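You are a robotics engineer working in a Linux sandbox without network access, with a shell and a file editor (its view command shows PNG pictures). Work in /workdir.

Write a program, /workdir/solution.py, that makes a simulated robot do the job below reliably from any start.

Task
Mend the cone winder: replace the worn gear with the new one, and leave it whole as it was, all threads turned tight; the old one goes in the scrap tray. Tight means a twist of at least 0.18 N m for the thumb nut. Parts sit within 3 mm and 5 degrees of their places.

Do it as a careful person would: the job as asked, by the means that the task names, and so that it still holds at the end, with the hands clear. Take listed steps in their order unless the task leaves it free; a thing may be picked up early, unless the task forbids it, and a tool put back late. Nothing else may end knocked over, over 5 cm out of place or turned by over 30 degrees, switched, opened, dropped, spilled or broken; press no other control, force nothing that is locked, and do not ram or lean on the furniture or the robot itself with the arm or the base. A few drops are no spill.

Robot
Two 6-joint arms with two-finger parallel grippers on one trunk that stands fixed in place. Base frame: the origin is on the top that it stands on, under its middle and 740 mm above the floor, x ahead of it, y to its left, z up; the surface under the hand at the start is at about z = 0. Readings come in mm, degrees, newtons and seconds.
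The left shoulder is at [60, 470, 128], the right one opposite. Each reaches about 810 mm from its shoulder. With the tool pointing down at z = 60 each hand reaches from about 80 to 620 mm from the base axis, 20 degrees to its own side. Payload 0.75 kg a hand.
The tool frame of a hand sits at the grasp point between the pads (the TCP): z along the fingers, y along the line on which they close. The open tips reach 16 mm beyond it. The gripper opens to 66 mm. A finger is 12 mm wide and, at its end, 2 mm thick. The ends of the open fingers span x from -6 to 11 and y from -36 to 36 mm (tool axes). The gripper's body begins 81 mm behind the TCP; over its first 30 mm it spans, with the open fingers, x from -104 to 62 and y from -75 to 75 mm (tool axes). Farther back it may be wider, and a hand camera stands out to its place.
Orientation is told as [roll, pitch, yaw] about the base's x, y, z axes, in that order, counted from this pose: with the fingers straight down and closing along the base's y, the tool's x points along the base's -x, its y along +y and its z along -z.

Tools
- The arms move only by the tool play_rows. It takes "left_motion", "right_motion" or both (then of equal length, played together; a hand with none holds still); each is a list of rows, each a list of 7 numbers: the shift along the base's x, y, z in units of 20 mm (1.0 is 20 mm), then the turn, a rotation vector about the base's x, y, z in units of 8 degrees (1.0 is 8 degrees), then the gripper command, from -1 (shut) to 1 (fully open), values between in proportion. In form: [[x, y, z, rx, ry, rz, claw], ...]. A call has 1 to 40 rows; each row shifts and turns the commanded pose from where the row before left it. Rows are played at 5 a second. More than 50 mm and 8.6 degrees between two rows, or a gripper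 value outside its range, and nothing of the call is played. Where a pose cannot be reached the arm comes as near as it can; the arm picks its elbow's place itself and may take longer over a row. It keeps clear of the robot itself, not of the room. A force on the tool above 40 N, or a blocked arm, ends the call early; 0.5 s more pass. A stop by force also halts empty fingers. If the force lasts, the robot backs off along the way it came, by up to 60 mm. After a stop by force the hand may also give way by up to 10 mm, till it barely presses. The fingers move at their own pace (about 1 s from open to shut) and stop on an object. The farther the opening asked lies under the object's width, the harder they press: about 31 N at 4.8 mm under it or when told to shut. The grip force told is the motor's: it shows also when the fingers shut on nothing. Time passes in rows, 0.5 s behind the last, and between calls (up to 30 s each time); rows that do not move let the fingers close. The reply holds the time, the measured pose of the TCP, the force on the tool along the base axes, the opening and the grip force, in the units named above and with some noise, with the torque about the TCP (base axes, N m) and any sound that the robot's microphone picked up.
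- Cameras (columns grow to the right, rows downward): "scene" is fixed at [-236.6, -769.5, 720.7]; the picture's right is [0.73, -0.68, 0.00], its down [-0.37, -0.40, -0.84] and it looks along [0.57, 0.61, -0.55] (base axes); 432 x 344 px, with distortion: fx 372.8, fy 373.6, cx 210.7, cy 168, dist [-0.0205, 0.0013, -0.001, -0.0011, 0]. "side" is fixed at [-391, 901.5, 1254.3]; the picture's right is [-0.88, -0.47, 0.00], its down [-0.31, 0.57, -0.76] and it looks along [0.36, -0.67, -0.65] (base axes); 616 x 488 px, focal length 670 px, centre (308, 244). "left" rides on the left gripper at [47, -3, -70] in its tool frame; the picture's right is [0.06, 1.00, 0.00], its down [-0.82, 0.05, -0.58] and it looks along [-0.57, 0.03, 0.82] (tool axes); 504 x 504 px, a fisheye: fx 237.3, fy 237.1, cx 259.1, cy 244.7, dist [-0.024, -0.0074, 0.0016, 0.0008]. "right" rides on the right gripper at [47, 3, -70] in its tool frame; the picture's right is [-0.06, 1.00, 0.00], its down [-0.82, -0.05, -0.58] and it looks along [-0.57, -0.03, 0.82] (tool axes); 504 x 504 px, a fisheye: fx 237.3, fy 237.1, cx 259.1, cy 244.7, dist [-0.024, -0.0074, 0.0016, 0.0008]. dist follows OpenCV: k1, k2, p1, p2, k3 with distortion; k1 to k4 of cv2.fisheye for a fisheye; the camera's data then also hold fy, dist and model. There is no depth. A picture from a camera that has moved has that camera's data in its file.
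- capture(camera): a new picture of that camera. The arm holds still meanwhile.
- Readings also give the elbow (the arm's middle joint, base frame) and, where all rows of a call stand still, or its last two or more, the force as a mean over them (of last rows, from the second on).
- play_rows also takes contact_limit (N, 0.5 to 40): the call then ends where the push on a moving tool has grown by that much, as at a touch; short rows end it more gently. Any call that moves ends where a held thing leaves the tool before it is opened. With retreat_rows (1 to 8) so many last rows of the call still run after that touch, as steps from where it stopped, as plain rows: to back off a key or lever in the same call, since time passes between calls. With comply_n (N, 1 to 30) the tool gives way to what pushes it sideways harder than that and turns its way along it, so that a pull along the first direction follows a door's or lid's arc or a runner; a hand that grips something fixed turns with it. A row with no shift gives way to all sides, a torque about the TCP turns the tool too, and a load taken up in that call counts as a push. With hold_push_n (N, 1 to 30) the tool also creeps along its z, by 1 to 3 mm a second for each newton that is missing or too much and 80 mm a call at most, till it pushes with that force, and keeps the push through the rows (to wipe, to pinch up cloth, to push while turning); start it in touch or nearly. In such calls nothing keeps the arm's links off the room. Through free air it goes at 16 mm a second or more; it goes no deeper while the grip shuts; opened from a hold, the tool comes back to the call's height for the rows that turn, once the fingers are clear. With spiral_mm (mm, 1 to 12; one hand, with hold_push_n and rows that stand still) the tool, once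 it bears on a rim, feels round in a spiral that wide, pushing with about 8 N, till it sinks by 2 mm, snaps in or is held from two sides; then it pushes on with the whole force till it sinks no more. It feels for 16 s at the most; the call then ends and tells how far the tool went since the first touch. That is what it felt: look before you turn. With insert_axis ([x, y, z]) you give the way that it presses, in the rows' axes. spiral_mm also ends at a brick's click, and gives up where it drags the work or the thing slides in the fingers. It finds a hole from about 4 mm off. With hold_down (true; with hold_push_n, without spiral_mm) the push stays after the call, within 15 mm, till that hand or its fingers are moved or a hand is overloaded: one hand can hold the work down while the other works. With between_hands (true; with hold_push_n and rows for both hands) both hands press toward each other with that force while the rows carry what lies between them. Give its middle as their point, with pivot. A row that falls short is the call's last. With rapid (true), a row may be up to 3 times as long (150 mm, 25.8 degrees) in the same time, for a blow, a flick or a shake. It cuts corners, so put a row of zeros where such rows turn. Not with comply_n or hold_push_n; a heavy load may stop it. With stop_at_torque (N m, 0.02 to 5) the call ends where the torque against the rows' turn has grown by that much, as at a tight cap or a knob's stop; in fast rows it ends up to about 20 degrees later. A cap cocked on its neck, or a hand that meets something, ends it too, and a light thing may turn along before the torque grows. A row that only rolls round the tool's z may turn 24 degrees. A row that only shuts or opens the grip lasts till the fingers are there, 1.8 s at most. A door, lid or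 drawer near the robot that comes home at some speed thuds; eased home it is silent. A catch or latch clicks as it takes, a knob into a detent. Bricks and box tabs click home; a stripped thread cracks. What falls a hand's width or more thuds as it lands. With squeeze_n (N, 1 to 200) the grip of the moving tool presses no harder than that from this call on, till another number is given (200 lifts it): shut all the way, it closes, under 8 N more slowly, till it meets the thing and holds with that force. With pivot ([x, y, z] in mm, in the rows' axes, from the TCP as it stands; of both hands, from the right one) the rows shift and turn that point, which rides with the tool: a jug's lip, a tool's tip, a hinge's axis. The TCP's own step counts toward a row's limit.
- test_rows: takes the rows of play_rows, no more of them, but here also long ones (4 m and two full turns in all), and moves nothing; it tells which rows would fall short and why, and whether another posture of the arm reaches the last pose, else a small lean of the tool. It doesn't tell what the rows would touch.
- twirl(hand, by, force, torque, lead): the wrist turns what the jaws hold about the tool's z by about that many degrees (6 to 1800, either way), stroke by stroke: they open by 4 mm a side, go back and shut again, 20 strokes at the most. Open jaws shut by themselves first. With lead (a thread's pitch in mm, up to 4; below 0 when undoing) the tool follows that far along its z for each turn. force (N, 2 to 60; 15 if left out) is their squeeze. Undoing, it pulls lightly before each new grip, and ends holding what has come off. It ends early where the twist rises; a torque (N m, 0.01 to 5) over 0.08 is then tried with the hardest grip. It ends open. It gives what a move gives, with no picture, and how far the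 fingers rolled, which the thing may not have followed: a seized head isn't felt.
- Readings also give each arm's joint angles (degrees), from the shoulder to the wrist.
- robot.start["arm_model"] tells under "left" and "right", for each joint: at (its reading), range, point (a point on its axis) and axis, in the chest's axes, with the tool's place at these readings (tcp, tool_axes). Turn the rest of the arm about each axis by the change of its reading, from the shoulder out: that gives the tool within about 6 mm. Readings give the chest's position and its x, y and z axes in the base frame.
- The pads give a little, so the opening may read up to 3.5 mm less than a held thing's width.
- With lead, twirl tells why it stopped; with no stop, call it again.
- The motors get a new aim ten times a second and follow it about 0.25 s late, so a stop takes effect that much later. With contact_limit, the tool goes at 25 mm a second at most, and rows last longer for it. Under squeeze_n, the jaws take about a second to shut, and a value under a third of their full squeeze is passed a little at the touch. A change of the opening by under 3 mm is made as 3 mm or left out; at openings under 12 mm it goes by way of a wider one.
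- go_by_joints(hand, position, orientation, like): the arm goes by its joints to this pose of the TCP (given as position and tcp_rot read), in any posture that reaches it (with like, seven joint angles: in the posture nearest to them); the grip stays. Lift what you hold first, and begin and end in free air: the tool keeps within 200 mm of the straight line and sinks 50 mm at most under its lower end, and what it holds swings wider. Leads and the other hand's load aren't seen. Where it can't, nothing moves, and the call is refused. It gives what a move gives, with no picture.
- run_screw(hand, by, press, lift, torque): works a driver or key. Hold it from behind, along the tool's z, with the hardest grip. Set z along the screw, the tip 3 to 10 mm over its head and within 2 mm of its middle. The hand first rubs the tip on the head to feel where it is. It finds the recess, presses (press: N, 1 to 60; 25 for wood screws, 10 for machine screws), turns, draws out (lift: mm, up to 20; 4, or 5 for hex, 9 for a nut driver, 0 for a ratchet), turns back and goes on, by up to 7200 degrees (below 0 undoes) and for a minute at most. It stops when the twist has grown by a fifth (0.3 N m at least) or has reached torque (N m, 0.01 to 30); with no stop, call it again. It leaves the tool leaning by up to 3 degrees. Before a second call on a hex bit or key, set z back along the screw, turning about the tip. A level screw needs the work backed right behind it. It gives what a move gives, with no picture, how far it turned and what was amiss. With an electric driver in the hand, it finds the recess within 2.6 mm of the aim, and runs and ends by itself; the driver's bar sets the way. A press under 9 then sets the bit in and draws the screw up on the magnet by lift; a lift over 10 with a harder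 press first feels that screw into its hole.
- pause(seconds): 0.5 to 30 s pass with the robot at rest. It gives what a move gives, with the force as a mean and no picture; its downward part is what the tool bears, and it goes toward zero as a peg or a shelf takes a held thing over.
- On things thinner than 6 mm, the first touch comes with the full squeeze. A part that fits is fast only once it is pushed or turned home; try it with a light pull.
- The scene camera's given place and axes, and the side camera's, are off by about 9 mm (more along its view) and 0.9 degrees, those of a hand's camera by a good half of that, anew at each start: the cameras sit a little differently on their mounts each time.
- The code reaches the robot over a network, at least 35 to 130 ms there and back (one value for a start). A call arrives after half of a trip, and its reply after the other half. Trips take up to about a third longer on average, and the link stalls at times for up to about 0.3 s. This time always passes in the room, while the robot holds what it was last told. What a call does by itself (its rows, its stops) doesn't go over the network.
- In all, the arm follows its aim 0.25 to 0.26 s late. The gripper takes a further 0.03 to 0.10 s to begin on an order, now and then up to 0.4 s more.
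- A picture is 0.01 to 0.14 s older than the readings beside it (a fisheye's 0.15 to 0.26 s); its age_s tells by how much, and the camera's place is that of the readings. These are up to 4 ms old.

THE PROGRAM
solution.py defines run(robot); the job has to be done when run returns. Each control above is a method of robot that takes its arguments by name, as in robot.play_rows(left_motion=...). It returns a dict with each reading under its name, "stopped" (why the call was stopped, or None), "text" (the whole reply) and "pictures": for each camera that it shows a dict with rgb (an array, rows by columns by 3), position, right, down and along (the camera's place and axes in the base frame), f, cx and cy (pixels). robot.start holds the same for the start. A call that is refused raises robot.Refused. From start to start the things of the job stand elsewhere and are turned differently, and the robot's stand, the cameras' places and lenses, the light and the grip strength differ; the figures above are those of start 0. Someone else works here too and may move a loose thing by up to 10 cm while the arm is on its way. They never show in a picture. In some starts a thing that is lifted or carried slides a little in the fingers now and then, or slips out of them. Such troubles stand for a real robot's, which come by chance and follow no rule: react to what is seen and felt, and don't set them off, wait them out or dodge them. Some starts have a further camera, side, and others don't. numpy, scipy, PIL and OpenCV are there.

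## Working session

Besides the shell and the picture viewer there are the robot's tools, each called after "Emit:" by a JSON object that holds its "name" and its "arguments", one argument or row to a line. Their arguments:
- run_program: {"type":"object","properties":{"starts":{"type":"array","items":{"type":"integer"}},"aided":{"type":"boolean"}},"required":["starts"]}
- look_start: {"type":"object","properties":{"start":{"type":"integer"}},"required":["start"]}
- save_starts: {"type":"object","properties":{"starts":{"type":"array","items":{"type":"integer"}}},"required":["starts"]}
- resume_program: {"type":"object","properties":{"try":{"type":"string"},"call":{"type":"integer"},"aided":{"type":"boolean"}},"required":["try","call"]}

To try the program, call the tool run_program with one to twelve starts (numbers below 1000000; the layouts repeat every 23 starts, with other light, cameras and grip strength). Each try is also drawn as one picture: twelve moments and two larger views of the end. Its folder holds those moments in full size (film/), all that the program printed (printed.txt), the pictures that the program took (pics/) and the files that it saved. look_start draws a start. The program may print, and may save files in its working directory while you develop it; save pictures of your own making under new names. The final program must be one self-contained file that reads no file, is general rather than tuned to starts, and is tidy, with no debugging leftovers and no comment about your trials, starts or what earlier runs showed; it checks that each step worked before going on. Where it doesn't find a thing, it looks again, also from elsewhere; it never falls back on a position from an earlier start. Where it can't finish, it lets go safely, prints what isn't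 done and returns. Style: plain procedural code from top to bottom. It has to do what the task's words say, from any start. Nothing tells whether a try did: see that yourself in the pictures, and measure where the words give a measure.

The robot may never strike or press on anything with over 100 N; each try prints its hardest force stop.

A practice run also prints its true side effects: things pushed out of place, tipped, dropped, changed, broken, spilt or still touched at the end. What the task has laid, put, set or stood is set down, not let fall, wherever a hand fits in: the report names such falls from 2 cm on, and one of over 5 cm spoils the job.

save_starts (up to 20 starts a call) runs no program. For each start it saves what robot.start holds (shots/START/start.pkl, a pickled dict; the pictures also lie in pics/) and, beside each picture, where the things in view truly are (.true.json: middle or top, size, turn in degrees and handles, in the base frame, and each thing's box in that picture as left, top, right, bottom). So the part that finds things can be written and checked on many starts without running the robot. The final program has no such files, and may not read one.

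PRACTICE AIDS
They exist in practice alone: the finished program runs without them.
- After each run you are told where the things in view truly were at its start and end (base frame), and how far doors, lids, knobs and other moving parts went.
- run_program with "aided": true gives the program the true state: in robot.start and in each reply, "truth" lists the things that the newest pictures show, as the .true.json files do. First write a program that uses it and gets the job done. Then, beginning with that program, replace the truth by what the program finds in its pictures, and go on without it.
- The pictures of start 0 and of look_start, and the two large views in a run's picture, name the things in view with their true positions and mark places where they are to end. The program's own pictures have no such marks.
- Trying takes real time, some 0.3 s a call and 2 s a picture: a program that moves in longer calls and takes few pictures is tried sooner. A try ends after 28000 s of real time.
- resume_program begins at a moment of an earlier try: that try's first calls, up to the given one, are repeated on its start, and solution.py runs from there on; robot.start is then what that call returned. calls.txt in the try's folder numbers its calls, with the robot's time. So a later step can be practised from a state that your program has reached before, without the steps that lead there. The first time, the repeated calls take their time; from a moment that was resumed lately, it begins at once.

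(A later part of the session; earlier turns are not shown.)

```bash
cd /workdir && cat dev/x_common.py dev/e11.py dev/e12.py dev/e13.py dev/dk.py dev/dv.py dev/mont.py; ls dev/old; ls runs/021_start0 | head -30
```

```text
TIP=np.array([3.6,0,16])
def tips(p,yaw,pitch=0): return down(p,yaw,pitch)@pose(-TIP)
def up(T,h): return moved(T,(0,0,h))
def ramp(a,b,n): return [moved(a,gap(a,b)*(i+1)/n) for i in range(n)]
def convert():
    old=dict(parts); parts.clear(); session['untouched']=set()
    parts.update({name: {"on": "room", "pose": np.eye(4)} for name in ("board", "base")})
    for n,p in old.items():
        if p['pose'] is not None: parts[n]={'on':p['hand'] or ('base' if p['untouched'] else 'room'),'pose':p['pose']}
def inhand(h,name,pic=None,spread=(2,0.7,2,1,3,1)):
    pic=pic or look(h)
    T,q=refit(pic,name,spread,(6,3,2,2),hand_pose(h)@pose(TIP-(0,0,4)))
    note(name,h,T); return q
def pick(h,name,local,w,lift):
    set_opening(h,w)
    G=frame_of(name)@local
    go(h,up(G,70)); p=look(h); 
    if parts[name]['on']=='room':
        T,q=refit(p,name,(6,6,1,1,1,0),(12,6,3,2)); note(name,'room',pose(T[:3,3]))
    G=frame_of(name)@local
    go(h,up(G,25),speed=15); p=look(h)
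    T,q=refit(p,name,(2,2,1,1,1,0)); 
    if parts[name]['on']=='room': note(name,'room',pose(T[:3,3]))
    G=frame_of(name)@local
    go(h,up(G,4),speed=10); settle(h,G); lean_on(h,np.zeros(6)); set_opening(h,0); status(h,'shut'); note(name,h,frame_of(name)); inhand(h,name)
    G=hand_pose(h)
    for dz in lift:
        follow(h,ramp(hand_pose(h),up(G,dz),4),free=False); status(h,'lift')
    truth(name,'base'); inhand(h,name)
def aim_at(h,name,P,yaw):
    """hand pose that puts the held part's axis at P, with the hand's yaw kept"""
    G=P@inv(parts[name]['pose'])
    x=-G[:3,0]; d=yaw-np.degrees(np.arctan2(x[1],x[0]))
    return P@pose(turn=(0,0,d))@inv(parts[name]['pose'])
def resync(h):
    arm=arms[h]; sag=arm['aim']-arm['q']-arm['lean']; arm['aim'],arm['lean']=arm['q'],-SAG
def spiral(h,push=5,mm=4,n=3):
    play(h,[row_of(h,np.zeros(6))]*n,hold_push_n=push,spiral_mm=mm); resync(h); status(h,'spiral')
def run(robot):
    load_state(robot,'/workdir/runs/018_start0/state_open.pkl'); convert()
    note('tray','room',pose((15,-350,11))); note('new gear','room',pose((-47,-182,11)))
    h='right'
    go(h,down((0,0,140),-85))
    pick(h,'worn gear',tips((0,0,11),-85),44,(5,15,30,55))
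    go(h,tips((0,-60,110),-85),tips((15,-350,75),-30)); p=look(h); refit(p,'tray',(5,5,0,0,0,5)); inhand(h,'worn gear',p)
    G=aim_at(h,'worn gear',pose((15,-350,15)),-30)
    go(h,up(G,8)); follow(h,ramp(hand_pose(h),up(G,-2),4),free=False); status(h,'put'); lean_on(h,np.zeros(6)); set_opening(h,44); note('worn gear','room',frame_of('worn gear')); truth('worn')
    go(h,up(G,90)); look(h)
    pick(h,'new gear',tips((0,0,11),-60),44,(10,30))
    go(h,up(hand_pose(h),50)); inhand(h,'new gear')
    S=frame_of('base')@SEATS['new gear']
    go(h,aim_at(h,'new gear',up(S,60),-85)); inhand(h,'new gear')
    for i in range(2):
        S=frame_of('base')@SEATS['new gear']
        settle(h,aim_at(h,'new gear',up(S,49),-85),0.4,1,0.5,at=parts['new gear']['pose'][:3,3]); inhand(h,'new gear'); truth('new')
    save_state('gearover')
    for dz in (44,40,30,20,10,5,0,-2):
        S=frame_of('base')@SEATS['new gear']
        follow(h,ramp(hand_pose(h),aim_at(h,'new gear',up(S,dz),-85),4),free=False); status(h,f'in {dz}'); truth('new','base')
    inhand(h,'new gear'); lean_on(h,np.zeros(6)); set_opening(h,44); note('new gear','base',frame_of('new gear')); truth('gear')
    go(h,up(hand_pose(h),70)); p=look(h); refit(p,'new gear',(1,1,5,1,1,0))
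    save_state('gearin'); save_trace()
def run(robot):
    load_state(robot,'/workdir/runs/019_start0/state_gearin.pkl')
    go('right',down((20,-220,170),0))
    h='left'; n='bridge'
    S=frame_of('base')@SEATS[n]
    G=hand_pose(h); go(h,up(G,75)); inhand(h,n,spread=(2,.7,2,1,2,1))
    go(h,up(S,45)@inv(parts[n]['pose'])); inhand(h,n)
    for i in range(2):
        S=frame_of('base')@SEATS[n]
        go(h,up(S,33)@inv(parts[n]['pose']),speed=6)
        settle(h,up(S,31)@inv(parts[n]['pose']),0.4,1,0.3,at=parts[n]['pose'][:3,3]); inhand(h,n); truth(n)
    save_state('bridgeover')
    for dz in (26,22,18,10,3,-2):
        S=frame_of('base')@SEATS[n]
        follow(h,ramp(hand_pose(h),up(S,dz)@inv(parts[n]['pose']),4),free=False); status(h,f'in {dz}'); truth(n,'base')
    inhand(h,n); lean_on(h,np.zeros(6)); set_opening(h,50); note(n,'base',frame_of(n)); truth(n)
    go(h,up(hand_pose(h),70)); p=look(h); refit(p,n,(1,1,5,1,1,1))
    go(h,down((20,230,200),60))
    save_state('bridgein')
    h='right'; n='nut'
    swing(h,down((100,-60,130),-60))
    pick(h,n,tips((0,0,4),-60),46,(10,30))
    go(h,up(hand_pose(h),50)); inhand(h,n)
    S=frame_of('base')@SEATS[n]
    go(h,aim_at(h,n,up(S,30),100)); inhand(h,n)
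    for i in range(2):
        S=frame_of('base')@SEATS[n]
        settle(h,aim_at(h,n,up(S,15),100),0.4,1,0.5,at=parts[n]['pose'][:3,3]); inhand(h,n); truth(n)
    save_state('nutover')
    for dz in (10,7,5,3):
        S=frame_of('base')@SEATS[n]
        follow(h,ramp(hand_pose(h),aim_at(h,n,up(S,dz),100),4),free=False); status(h,f'in {dz}'); truth(n,'base')
    inhand(h,n)
    save_state('nuton'); save_trace()
def run(robot):
    load_state(robot,'/workdir/runs/020_start0/state_nuton.pkl')
    h='right'; n='nut'
    lean_on(h,np.zeros(6)); status(h,'eased'); truth(n)
    spiral(h); truth(n,'base'); inhand(h,n)
    play(h,[row_of(h,np.zeros(6))]*3); status(h,'still')
    lean_on(h,np.zeros(6)); status(h,'eased'); truth(n)
    lean_on(h,np.array([0,.8,0,0,0,0])); status(h,'lean')
    for k in range(3):
        roll(h,60); status(h,'rolled'); truth(n)
    roll(h,20); status(h,'rolled'); truth(n); log(arms[h]['q'])
    save_state('nutin'); save_trace()
from dv import *
import pickle,glob
for f in ('p2_shapes','p3_arm','p4_look'): exec(open(f'/workdir/dev/{f}.py').read())
def loadk(path):
    d=pickle.load(open(path,'rb')); d['rgb']=cv2.imdecode(d['png'],1); d['image']=d['rgb'].astype(np.float32); d['name']=path
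    d['fingers']=finger_shape(d['width']); return d
def ks(run): return sorted(glob.glob(f'/workdir/runs/{run}/k*.pkl'))
def plane(pic,T,z,x0,x1,y0,y1,res=0.125):
    xs=np.arange(x0,x1,res); ys=np.arange(y0,y1,res); P=np.stack(np.meshgrid(xs,ys,[z]),-1)[:,:,0]
    return sample(pic['rgb'],project(pic,apply(T,P)))[:,:,::-1].copy()

def log(*a): print(*a)
def keep(p): pass
def enter(p):
    """make the offline state equal to that of picture p"""
    global hand_pose, reading
    parts.clear(); parts.update({k:dict(v) for k,v in p['parts'].items()}); session['seated']=p.get('seated',p.get('untouched',set()))
    hand_pose=lambda h:p['hands'][h]
    reading=lambda h,n:p['widths'][h]
import sys,json,os
sys.path.insert(0,'/workdir/dev')
exec(open('/workdir/dev/p1_vision.py').read())
np.set_printoptions(precision=2,suppress=True,linewidth=170)
def load(path):
    path=path[:-4] if path.endswith('.png') else path
    d=json.load(open(path+'.json'))
    for k in ('position','right','down','along','dist'):
        if k in d: d[k]=np.array(d[k],float)
    d['rgb']=cv2.imread(path+'.png')[:,:,::-1].copy(); d['image']=d['rgb'].astype(np.float32); d['name']=path
    return d
def draw(pic,scene,whiches,sc=3,crop=None,edges=True,allrim=False):
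    im=cv2.resize(pic['rgb'][:,:,::-1],None,fx=sc,fy=sc,interpolation=cv2.INTER_CUBIC)
    def pt(p): return tuple(int(round(x)) for x in (np.array(p)+0.5)*sc-0.5)
    for w in whiches:
        if allrim:
            solids,T=scene[w]; eye=inv(T)[:3,3]
            for s in solids:
                sight=eye-s['points']; rim=((sight*s['one']).sum(1)>0)!=((sight*s['other']).sum(1)>0)
                for p in project(pic,apply(T,s['points'][rim])): cv2.circle(im,pt(p),1,(255,0,255),-1)
            continue
        L=outline(pic,scene,[w])
        if not len(L['points']): continue
        o,c=find_edges(pic,L,2)
        for p,n,oo,cc in zip(L['pixels'],L['normal'],o,c):
            col=(0,255,0) if cc>0 and abs(oo)<0.5 else (0,200,255) if cc>0 and abs(oo)<1 else (0,0,255) if cc>0 else (255,0,255)
            cv2.circle(im,pt(p),1,col,-1)
    if crop: im=im[int(crop[1]*sc):int(crop[3]*sc),int(crop[0]*sc):int(crop[2]*sc)]
    cv2.putText(im,pic.get('name','')[-22:],(3,14),0,0.5,(0,255,255),1)
    return im
def grid(ims,cols,out):
    h=max(i.shape[0] for i in ims);w=max(i.shape[1] for i in ims); rows=(len(ims)+cols-1)//cols
    M=np.zeros((rows*h,cols*w,3),np.uint8)
    for k,i in enumerate(ims): M[k//cols*h:k//cols*h+i.shape[0],k%cols*w:k%cols*w+i.shape[1]]=i
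    cv2.imwrite(out,M)
import sys,cv2,numpy as np
def mont(files,out,cols,scale=1.0,crop=None,label=True):
    ims=[]
    for f in files:
        im=cv2.imread(f) if isinstance(f,str) else f
        if crop: im=im[crop[1]:crop[3],crop[0]:crop[2]]
        im=cv2.resize(im,None,fx=scale,fy=scale,interpolation=cv2.INTER_CUBIC if scale>1 else cv2.INTER_AREA)
        if label and isinstance(f,str): cv2.putText(im,'/'.join(f.split('/')[-3:]).replace('pics/',''),(3,14),0,0.45,(0,255,255),1)
        ims.append(im)
    h=max(i.shape[0] for i in ims);w=max(i.shape[1] for i in ims)
    rows=(len(ims)+cols-1)//cols
    M=np.zeros((rows*h,cols*w,3),np.uint8)
    for k,i in enumerate(ims): M[k//cols*h:k//cols*h+i.shape[0],k%cols*w:k%cols*w+i.shape[1]]=i
    cv2.imwrite(out,M)
if __name__=='__main__':
    out=sys.argv[1];cols=int(sys.argv[2]);sc=float(sys.argv[3]);a=sys.argv[4:]
    crop=None
    if ',' in a[0]: crop=[int(x) for x in a[0].split(',')];a=a[1:]
    mont(a,out,cols,sc,crop)
hooks.py
p1_vision.py
p2_shapes.py
p3_arm.py
p4_look.py
x_common.py
calls.txt
film
film.png
k0476.5_0.pkl
pics
printed.txt
solution.py
state_nutin.pkl
trace.pkl
```

View /workdir/start0/pics/000_side.png

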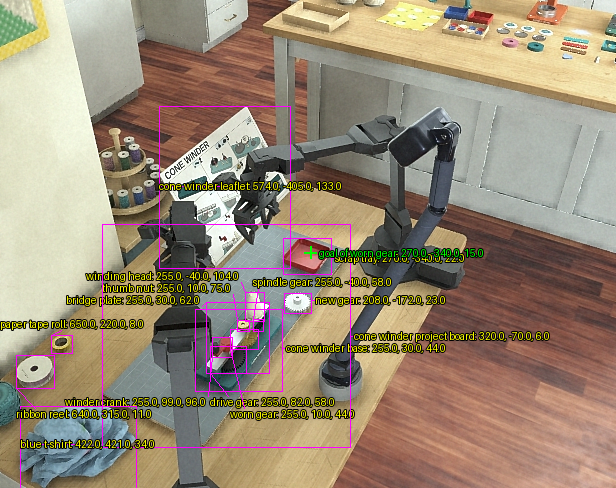

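```bash
cd /workdir && for f in e6 e7 e8 e9 e10; do echo "#### $f"; cat dev/$f.py; done; cat dev/old/p4_look.py | sed -n '/^def begin/,$p'
```

```text
#### e6
TIP=np.array([3.6,0,16])
def tips(p,yaw,pitch=0): return down(p,yaw,pitch)@pose(-TIP)
def run(robot):
    import os; print(os.getcwd(), os.path.exists('/workdir/NOTES.md'))
    begin(robot)
    go('right',down((60,-260,215)))
    get_bearings('left',[down((20,40,215)),down((20,60,190),45),down((0,40,150),85,20)])
    set_opening('left',16)
    G=tips((0,3,86),85,20)
    go('left',moved(G,(0,0,15))); settle('left',moved(G,(0,0,8)),1,2,1); look('left'); settle('left',moved(G,(0,0,3)),1,2,1); save_state('nut')
    for i in range(9):
        play('left',[row_of('left',[0,0,-2,0,0,0])]*2+[row_of('left',np.zeros(6))]*3); status('left','push')
    for d in ([8,0,0],[-16,0,0],[8,0,0],[0,8,0],[0,-16,0],[0,8,0]):
        play('left',[row_of('left',np.r_[d,0,0,0]/2)]*2+[row_of('left',np.zeros(6))]*3); status('left','side')
    truth('base')
    for i in range(3):
        play('left',[row_of('left',[0,0,6,0,0,0])]*2+[row_of('left',np.zeros(6))]*3); status('left','back')
    settle('left',moved(G,(0,0,3)),1,2,1); status('left','free')
    play('left',[row_of('left',np.zeros(6))]*20,hold_push_n=15,hold_down=True,insert_axis=[0,0,-1]); status('left','hold'); 
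    use('pause',seconds=2); status('left','hold'); truth('base')
    for i in range(5):
        play('left',[row_of('left',[0,0,4,0,0,0])]*2+[row_of('left',np.zeros(6))]*3); status('left','back')
    go('left',moved(G,(0,0,40))); look('left')
    save_trace()
#### e7
def run(robot):
    begin(robot); h='left'
    go('right',down((60,-260,215)))
    def show(cmd,tag=''):
        q=arms[h]['q']; log(tag,gap(read_pose(h),cmd),solve(h,cmd,q)-q)
    print(robot.test_rows(left_motion=[[0,0,0,0,0,0,1],[40,0,0,0,0,0,1]])['text'])
    cmd=down((255,80,190))
    r=use('go_by_joints',hand=h,position=[255,80,190],orientation=[0,0,0]); show(cmd,'gbj'); status(h)
    def turn(w,n=6):
        nonlocal cmd
        play(h,[row_of(h,np.array(w)/n)]*n+[row_of(h,np.zeros(6))]*2); cmd=moved(cmd,np.array(w,float)); show(cmd,w)
    turn([0,0,0,0,0,0],1)
    for i in range(2): turn([0,0,0,0,0,45])
    for i in range(7): turn([0,0,0,0,0,-45])
    turn([0,0,0,0,0,225],10)
    for w in ([0,0,-25],[0,0,25],[25,0,0],[-25,0,0],[0,25,0],[0,-25,0]): turn(w+[0,0,0],4)
#### e8
TIP=np.array([3.6,0,16])
def tips(p,yaw,pitch=0): return down(p,yaw,pitch)@pose(-TIP)
def run(robot):
    begin(robot)
    go('right',down((60,-260,215)))
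    get_bearings('left',[down((20,40,215)),down((20,60,190),45)])
    set_opening('left',0)
    G=tips((110,120,11),0,0)
    go('left',down((110,120,190))); go('left',moved(G,(0,0,20))); settle('left',moved(G,(0,0,5)),1,2,1)
    arm=arms['left']; aim=arm['aim'].copy()
    def to(a,n=3):
        nonlocal aim
        st=gap(chain('left',aim)[0],chain('left',a)[0]); aim=a
        play('left',[row_of('left',st/n)]*n+[row_of('left',np.zeros(6))]*4)
        r=session['reply']; J=chain('left',arm['q'])[1]; F=np.array(r['left_mean force']); T=chain('left',arm['q'])[0]
        M=np.cross(T[:3,:3]@TIP/1000,F)
        tau=-(np.degrees(J[:3]).T@F/1000+J[3:].T@M)
        log(aim-arm['q'],tau,F,hand_pose('left')[:3,3]); OUT.append(np.r_[aim-arm['q'],tau])
    OUT=[]
    for i in range(2): to(solve('left',moved(chain('left',aim)[0],(0,0,-3)),aim))
    for i in range(3): to(aim+[0,0.35,0.15,0,0,0])
    a0=aim.copy()
    for j,d in ((3,1.0),(0,0.5),(2,0.3),(1,0.3),(4,0.7)):
        for k in (1,2,0,-1,-2,0):
            a=a0.copy(); a[j]+=k*d; to(a)
    np.save('out.npy',OUT)
    go('left',moved(G,(0,0,60)))
#### e9
TIP=np.array([3.6,0,16])
def tips(p,yaw,pitch=0): return down(p,yaw,pitch)@pose(-TIP)
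def up(T,h): return moved(T,(0,0,h))
def ramp(a,b,n): return [moved(a,gap(a,b)*(i+1)/n) for i in range(n)]
def hold(hand,G):
    set_opening(hand,16); go(hand,up(G,70)); go(hand,up(G,12)); look(hand); settle(hand,up(G,5),1.2,2,1.5)
    follow(hand,ramp(hand_pose(hand),up(G,-1),4),free=False); status(hand,'touch')
    follow(hand,[up(hand_pose(hand),-1)]*3,free=False,force=(0,0,-8)); status(hand,'hold')
def pull(hand,name,G,w):
    set_opening(hand,w); go(hand,up(G,75)); look(hand); settle(hand,up(G,60),1.5,3,1.5); go(hand,up(G,6),speed=15); look(hand); settle(hand,G); look(hand)
    set_opening(hand,0); status(hand,'shut'); G=hand_pose(hand)
    parts[name].update(hand=hand,untouched=False,pose=inv(G)@SEATS[name]); look(hand)
    for i in range(6):
        follow(hand,ramp(hand_pose(hand),up(G,2),2)+[up(G,2)]*2,free=False,force=(0,0,3)); status(hand,'pull')
        if hand_pose(hand)[2,3]>G[2,3]+6: break
    go(hand,up(G,32),speed=10); truth(name,'base'); look(hand)
def put(hand,name,P):
    G=P@inv(parts[name]['pose']); h=hand_pose(hand)[2,3]-G[2,3]
    go(hand,up(G,h),up(G,15)); settle(hand,up(G,6),2,2,0.6); follow(hand,ramp(hand_pose(hand),up(G,-2),4),free=False); status(hand,'put'); truth(name)
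    parts[name].update(pose=part_pose(name),hand=None)
    set_opening(hand,reading(hand,'width')+16); truth(name); go(hand,up(G,40),speed=12); look(hand);go(hand,up(G,110)); look(hand); truth(name)
def run(robot):
    begin(robot)
    go('left',down((60,230,215)))
    get_bearings('right',[down((20,-70,200)),down((20,-70,190),-45),down((0,-90,190),-85,25)])
    go('right',down((20,-230,190),-85,25))
    get_bearings('left',[down((20,40,215)),down((20,60,190),45),down((0,40,175),85,20)])
    hold('left',tips((0,4,84.6),85,20))
    pull('right','head',tips((0,-50,78.5),-85,30),56)
    put('right','head',pose((105,-150,11)))
    go('left',up(hand_pose('left'),70),down((0,200,180),90,10))
    hold('right',tips((0,-4,85.5),-85,35))
    pull('left','crank',tips((0,72,76),90,10),44)
    put('left','crank',pose((-10,200,11)))
    go('right',up(hand_pose('right'),70)); go('right',down((0,0,160),0)); look('right')
    save_state('nut'); save_trace()
#### e10
def run(robot):
    load_state(robot,'/workdir/runs/012_start0/state_nut.pkl')
    parts['crank']['pose']=None; parts['nut']['untouched']=False
    h='right'; arm=arms[h]
    set_opening(h,40)
    z=87; G=down((0,0,z),-95)
    swing(h,down((0,0,150),-95)); look(h); go(h,up(G,6),speed=12); look(h)
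    for k in range(10):
        settle(h,down((0,0,z),-95),0.7,1,0.6); look(h); set_opening(h,0); status(h,'shut')
        roll(h,-330); status(h,'rolled'); truth('nut'); z+=1.15; parts['nut']['pose']=pose((0,0,z-20))
        if k>=5:
            T=hand_pose(h); follow(h,ramp(T,up(T,3.5),3),free=False); status(h,'pull'); truth('nut')
            if hand_pose(h)[2,3]>T[2,3]+2.0: break
        lean_on(h,np.zeros(6)); set_opening(h,40); roll(h,330)
    parts['nut'].update(hand=h,pose=pose((0,0,20),(0,180,0)))
    go(h,up(hand_pose(h),15),speed=10); look(h); go(h,up(hand_pose(h),25)); truth('nut'); roll(h,200); look(h)
    save_state('nutup')
    go(h,down((100,-60,100),30)); P=pose((100,-60,11)); G=down((100,-60,11+20),30)
    go(h,up(G,8)); follow(h,ramp(hand_pose(h),up(G,-2),4),free=False); status(h,'put'); lean_on(h,np.zeros(6)); set_opening(h,44); truth('nut'); parts['nut'].update(hand=None,pose=P)
    go(h,up(G,40)); look(h); go(h,down((40,-60,150),0)); look(h); go(h,down((20,-220,170),0)); look(h)
    h='left'; set_opening(h,50); swing(h,down((0,60,160),85)); look(h)
    G=tips((0,24,59.5),90); go(h,up(G,40)); look(h); go(h,up(G,6),speed=12); look(h); settle(h,G); look(h); lean_on(h,np.zeros(6)); set_opening(h,0); status(h,'shut')
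    G=hand_pose(h); parts['bridge'].update(hand=h,untouched=False,pose=inv(G)@SEATS['bridge'])
    for dz in (5,12,20,32,45):
        follow(h,ramp(hand_pose(h),up(G,dz),4),free=False); status(h,'lift'); truth('bridge','base'); keep(snap(h))
    go(h,up(G,60)); look(h); go(h,moved(G,(120,140,60))); look(h); go(h,moved(G,(120,140,-30))); look(h)
    h='right'; go(h,down((30,0,160),0)); look(h); go(h,down((10,0,110),-30)); look(h); go(h,down((10,0,120),60)); look(h)
    save_state('open'); save_trace()
def begin(robot):
    session.update(robot=robot, reply=robot.start)
    for name, seat in SEATS.items():
        parts[name] = {"pose": seat, "hand": None, "untouched": True}
    parts["new gear"].update(pose=None, untouched=False)
    winder = guess_winder(list(robot.start["pictures"].values()), pose((260, 20, 0)), 180, np.arange(-30, 31, 5))
    log("winder", winder[:3, 3], turn_of(winder))
    for hand in HANDS:
        set_up_arm(hand)
        arms[hand].update({"frame": inv(winder), "first frame": inv(winder), "given mount": arms[hand]["mount"]})
```

```bash
cd /workdir && cat runs/021_start0/printed.txt | cut -c1-260; cat shots/0/pics/000_right.true.json | head -c 3000; ls shots/0 shots/0/pics
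```

```text
[465] eased right [ 0.54  5.53 96.65] [ 0.19 -0.84 99.87] F [0.8, 1.3, -0.7] M [-0.07, 0.05, -0.01] w 25.4 30.8 None []
[465] TRUE thumb nut [257.0, 14.0, 86.0] 24.0 1
[476] spiral right [ 2.8  15.62 86.54] [ 1.32 -3.74 99.92] F [0.9, 3.4, 2.1] M [-0.16, 0.02, 0.0] w 25.4 31.2 stopped in row 3 (right hand): it sank and bears again, or is held from two sides; the commanded pose is now the measured one ['the right tool went si
[476] TRUE thumb nut [259.0, 24.0, 77.0] 23.0 19
[476] TRUE cone winder base [255.0, 30.0, 44.0] -90.0 0
[476] look right {'board': (89, 0.94), 'base': (126, 0.88)} [ 0.21  1.13  0.51 -0.1   0.08  0.07] [ 2.74 15.92 86.43] [-0.2  -0.53 -0.08]
[476] refit nut 17 0.52 [ 4.19 13.76 67.79] [-1.4  -3.27 57.19] [ 0.09 -0.53 -0.29 -0.01 -0.01  0.  ]
[478] still right [ 3.01 16.75 87.07] [ 1.4  -3.66 99.99] F [0.8, 1.7, 1.1] M [-0.04, 0.02, 0.0] w 25.4 30.8 None []
[480] eased right [ 3.21 16.76 87.96] [ 1.31 -3.59 99.98] F [-0.1, 0.0, -1.8] M [-0.05, 0.07, -0.02] w 25.4 30.7 None []
[480] TRUE thumb nut [259.0, 24.0, 78.0] 23.0 19
[481] lean right [ 3.7  17.07 87.98] [  1.17  -3.76 100.08] F [-0.2, -1.6, -1.7] M [0.11, 0.01, 0.04] w 25.4 31.1 None []
[482] rolled right [ 3.83 16.25 93.01] [ 1.63 -2.98 40.6 ] F [-2.4, -5.2, -1.5] M [0.11, 0.02, 0.03] w 25.4 30.7 None []
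[482] TRUE thumb nut [256.0, 24.0, 82.0] -36.0 19
[483] rolled right [ 4.09 17.47 96.97] [  1.75  -2.02 -19.22] F [-1.3, -6.4, -1.0] M [0.05, -0.07, -0.01] w 25.4 30.9 None []
[483] TRUE thumb nut [256.0, 30.0, 87.0] -96.0 20
[485] rolled right [ 2.34 18.29 97.1 ] [  1.26   0.2  -79.08] F [-3.1, -7.3, -1.6] M [0.07, -0.05, 0.01] w 25.4 31.1 None []
[485] TRUE thumb nut [257.0, 33.0, 84.0] -156.0 22
[486] rolled right [ 2.97 19.35 96.6 ] [  1.2    1.32 -99.39] F [1.6, 3.3, 0.4] M [-0.11, -0.03, -0.02] w 25.4 30.7 None []
[486] TRUE thumb nut [259.0, 35.0, 83.0] -176.0 23
[486] [ 66.76  39.25  55.18   1.94  86.49 166.79]
[486] STATE nutin
{"time_s": 0.0, "things": [{"name": "drive gear", "centre": [255.0, 82.0, 58.0], "size": [79.0, 79.0, 52.0], "yaw": -90.0, "tilt": 0, "foot_top_z": [32.0, 84.0], "box": [399, 69, 473, 157]}, {"name": "spindle gear", "centre": [255.0, -40.0, 58.0], "size": [35.0, 35.0, 52.0], "yaw": -90.0, "tilt": 0, "foot_top_z": [32.0, 84.0], "box": [346, 78, 371, 115]}, {"name": "new gear", "centre": [208.0, -172.0, 23.0], "size": [63.0, 63.0, 24.0], "yaw": -121.0, "tilt": 0, "foot_top_z": [11.0, 35.0], "box": [207, 30, 275, 85]}, {"name": "bridge plate", "centre": [255.0, 30.0, 62.0], "size": [232.0, 30.0, 10.0], "yaw": -90.0, "tilt": 0, "foot_top_z": [57.0, 67.0], "box": [323, 67, 492, 155]}, {"name": "thumb nut", "centre": [255.0, 10.0, 75.0], "size": [27.0, 27.0, 16.0], "yaw": -90.0, "tilt": 0, "foot_top_z": [67.0, 83.0], "box": [409, 92, 436, 127]}, {"name": "winding head", "centre": [255.0, -40.0, 104.0], "size": [46.0, 46.0, 70.0], "yaw": -90.0, "tilt": 0, "foot_top_z": [69.0, 139.0], "box": [349, 72, 432, 135]}, {"name": "winder crank", "centre": [255.0, 99.0, 96.0], "size": [60.0, 26.0, 54.0], "yaw": -90.0, "tilt": 0, "foot_top_z": [69.0, 123.0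], "box": [442, 101, 507, 156]}, {"name": "worn gear", "centre": [255.0, 10.0, 44.0], "size": [63.0, 63.0, 24.0], "yaw": -84.0, "tilt": 0, "foot_top_z": [32.0, 56.0], "box": [367, 70, 432, 139]}, {"name": "scrap tray", "top": [270.0, -340.0, 15.0], "size": [96.0, 96.0], "yaw": -90.0}, {"name": "cone winder base", "centre": [255.0, 30.0, 44.0], "size": [244.0, 104.0, 67.0], "yaw": -90.0, "tilt": 0, "foot_top_z": [11.0, 78.0], "box": [303, 40, 489, 173]}, {"name": "cone winder project board", "centre": [320.0, -70.0, 6.0], "size": [720.0, 280.0, 11.0], "yaw": -90.0, "tilt": 0, "foot_top_z": [0.0, 11.0], "box": [36, 65, 518, 246]}, {"name": "scrap tray", "centre": [270.0, -340.0, 22.0], "size": [105.0, 105.0, 22.0], "yaw": -90.0, "tilt": 0, "foot_top_z": [11.0, 33.0], "box": [61, 75, 172, 182]}, {"name": "cone winder leaflet", "centre": [574.0, -405.0, 133.0], "size": [420.0, 193.0, 265.0], "yaw": -90.0, "tilt": 0, "foot_top_z": [0.0, 265.0], "box": [54, 246, 253, 440]}, {"name": "paper tape roll", "centre": [650.0, 220.0, 8.0], "size": [46.0, 46.0, 15.0], "yaw": -90.0, "tilt": 0, "foot_top_z": [0.0, 15.0], "box": [413, 290, 429, 303]}, {"name": "blue t-shirt", "centre": [422.0, 421.0, 34.0], "corners": [[446.0, 523.0, 2.0], [319.0, 346.0, 6.0], [402.0, 314.0, 13.0], [531.0, 411.0, 9.0]], "top_z": 120.0, "own_corners": [[422.0, 352.0, 2.0], [422.0, 409.0, 1.0], [516.0, 450.0, 1.0], [340.0, 362.0, 5.0]], "lies_open": 0.21, "neck": [427.0, 512.0, 2.0], "box": [476, 159, 518, 253]}, {"name": "ribbon reel", "centre": [640.0, 315.0, 11.0], "size": [80.0, 80.0, 22.0], "yaw": -20.0, "tilt": 0, "foot_top_z": [0.0, 22.0]}]}shots/0:
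pics
start.pkl

shots/0/pics:
000_left.json
000_left.png
000_left.true.json
000_right.json
000_right.png
000_right.true.json
000_scene.json
000_scene.png
000_scene.true.json
000_side.json
000_side.png
000_side.true.json
```

```bash
cd /workdir && head -5 runs/020_start0/calls.txt | cut -c1-200; sed -n 300,310p runs/020_start0/calls.txt | cut -c1-200; grep -n "pull\|hold\|touch\|shut\|put" runs/012_start0/printed.txt | cut -c1-220 | head -40
```

```text
1 4.1 s play_rows
2 6.0 s play_rows
3 6.5 s capture
4 7.2 s capture
5 7.8 s capture
300 375.5 s play_rows
301 375.6 s capture
302 377.1 s play_rows
303 377.2 s capture
304 378.7 s play_rows
305 378.8 s capture
306 380.2 s play_rows
307 380.4 s capture
308 381.8 s play_rows
309 381.9 s capture
310 383.4 s play_rows
11:[36] touch left [ 0.96 14.32 98.42] [-14.95  16.45  84.27] F [0.0, 0.0, 3.3] M [0.11, 0.03, -0.06] w 16.3 0.1 None []
12:[37] hold left [ 0.98 14.36 98.06] [-15.29  16.77  84.37] F [0.1, -2.4, 15.7] M [-0.01, 0.1, -0.03] w 16.4 0.7 None []
16:[49] shut right [  0.59 -60.91  89.76] [ 22.23  24.45 -83.24] F [-2.6, -1.4, 0.7] M [0.1, -0.05, -0.07] w 34.8 30.1 None []
18:[51] pull right [  0.85 -61.79  90.05] [ 21.87  24.14 -83.26] F [1.1, 1.5, -15.3] M [-0.08, -0.03, -0.06] w 34.8 30.6 None []
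19:[53] pull right [  0.85 -61.7   90.16] [ 22.02  24.1  -83.01] F [3.6, 4.0, -8.9] M [-0.09, 0.03, -0.01] w 34.8 31.1 None []
20:[54] pull right [  0.85 -61.61  90.15] [ 21.96  24.17 -83.08] F [2.8, 2.7, -14.8] M [-0.17, -0.01, 0.02] w 34.8 30.9 None []
21:[56] pull right [  0.89 -61.57  90.39] [ 21.86  24.66 -83.68] F [1.8, 1.4, -13.1] M [-0.18, -0.02, 0.07] w 34.8 30.8 None []
22:[57] pull right [  1.05 -61.31  90.56] [ 22.14  24.08 -82.66] F [1.8, 0.1, -16.2] M [-0.28, 0.23, 0.02] w 34.8 30.4 None []
23:[58] pull right [  0.94 -61.43  90.57] [ 22.71  24.06 -83.06] F [3.8, 3.1, -15.8] M [-0.15, -0.02, 0.03] w 34.8 30.9 None []
27:[67] put right [ 105.36 -159.97   31.66] [ 22.53  24.65 -83.29] F [0.0, -0.9, 6.3] M [-0.11, 0.1, 0.05] w 34.8 31.3 None []
34:[85] touch right [  1.3 -16.7  97.7] [ 26.31  28.51 -82.26] F [0.2, -0.9, 5.3] M [-0.04, 0.06, 0.07] w 15.9 0.7 None []
35:[86] hold right [  1.51 -16.46  97.41] [ 26.68  28.63 -82.43] F [-0.8, -1.5, 17.7] M [0.0, 0.11, 0.09] w 15.9 0.2 None []
39:[98] shut left [-0.32 78.52 92.03] [-8.04  7.85 89.66] F [3.2, -3.6, 0.1] M [-0.1, -0.06, 0.04] w 25.0 31.2 None []
41:[100] pull left [ 0.99 77.45 96.24] [-8.2   8.16 89.54] F [-0.1, 1.0, -3.8] M [0.08, 0.05, -0.04] w 25.0 31.2 None ['heard: pop']
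42:[101] pull left [ 0.57 77.31 96.8 ] [-8.47  7.95 90.06] F [2.2, -2.4, -1.3] M [0.1, 0.0, -0.01] w 25.0 31.2 None []
43:[103] pull left [-0.81 77.86 94.09] [-8.35  8.07 89.81] F [1.8, -1.1, 1.3] M [0.05, 0.08, 0.01] w 25.0 30.7 None []
44:[104] pull left [ 0.5  77.25 95.86] [-8.27  8.09 89.45] F [-3.2, 5.7, -1.0] M [-0.04, -0.06, 0.01] w 25.0 30.6 None []
45:[106] pull left [ 0.72 78.43 93.65] [-8.26  7.84 89.85] F [1.1, 0.4, -0.5] M [-0.02, -0.02, 0.0] w 25.0 31.0 None []
46:[107] pull left [-0.07 77.27 95.78] [-8.16  8.08 89.65] F [-2.2, 5.9, 0.9] M [0.11, 0.12, -0.06] w 25.0 31.2 None []
50:[115] put left [-10.31 206.38  34.32] [-8.46  8.02 89.48] F [-0.1, 1.5, 15.0] M [0.0, 0.22, -0.09] w 25.0 30.9 None []
```

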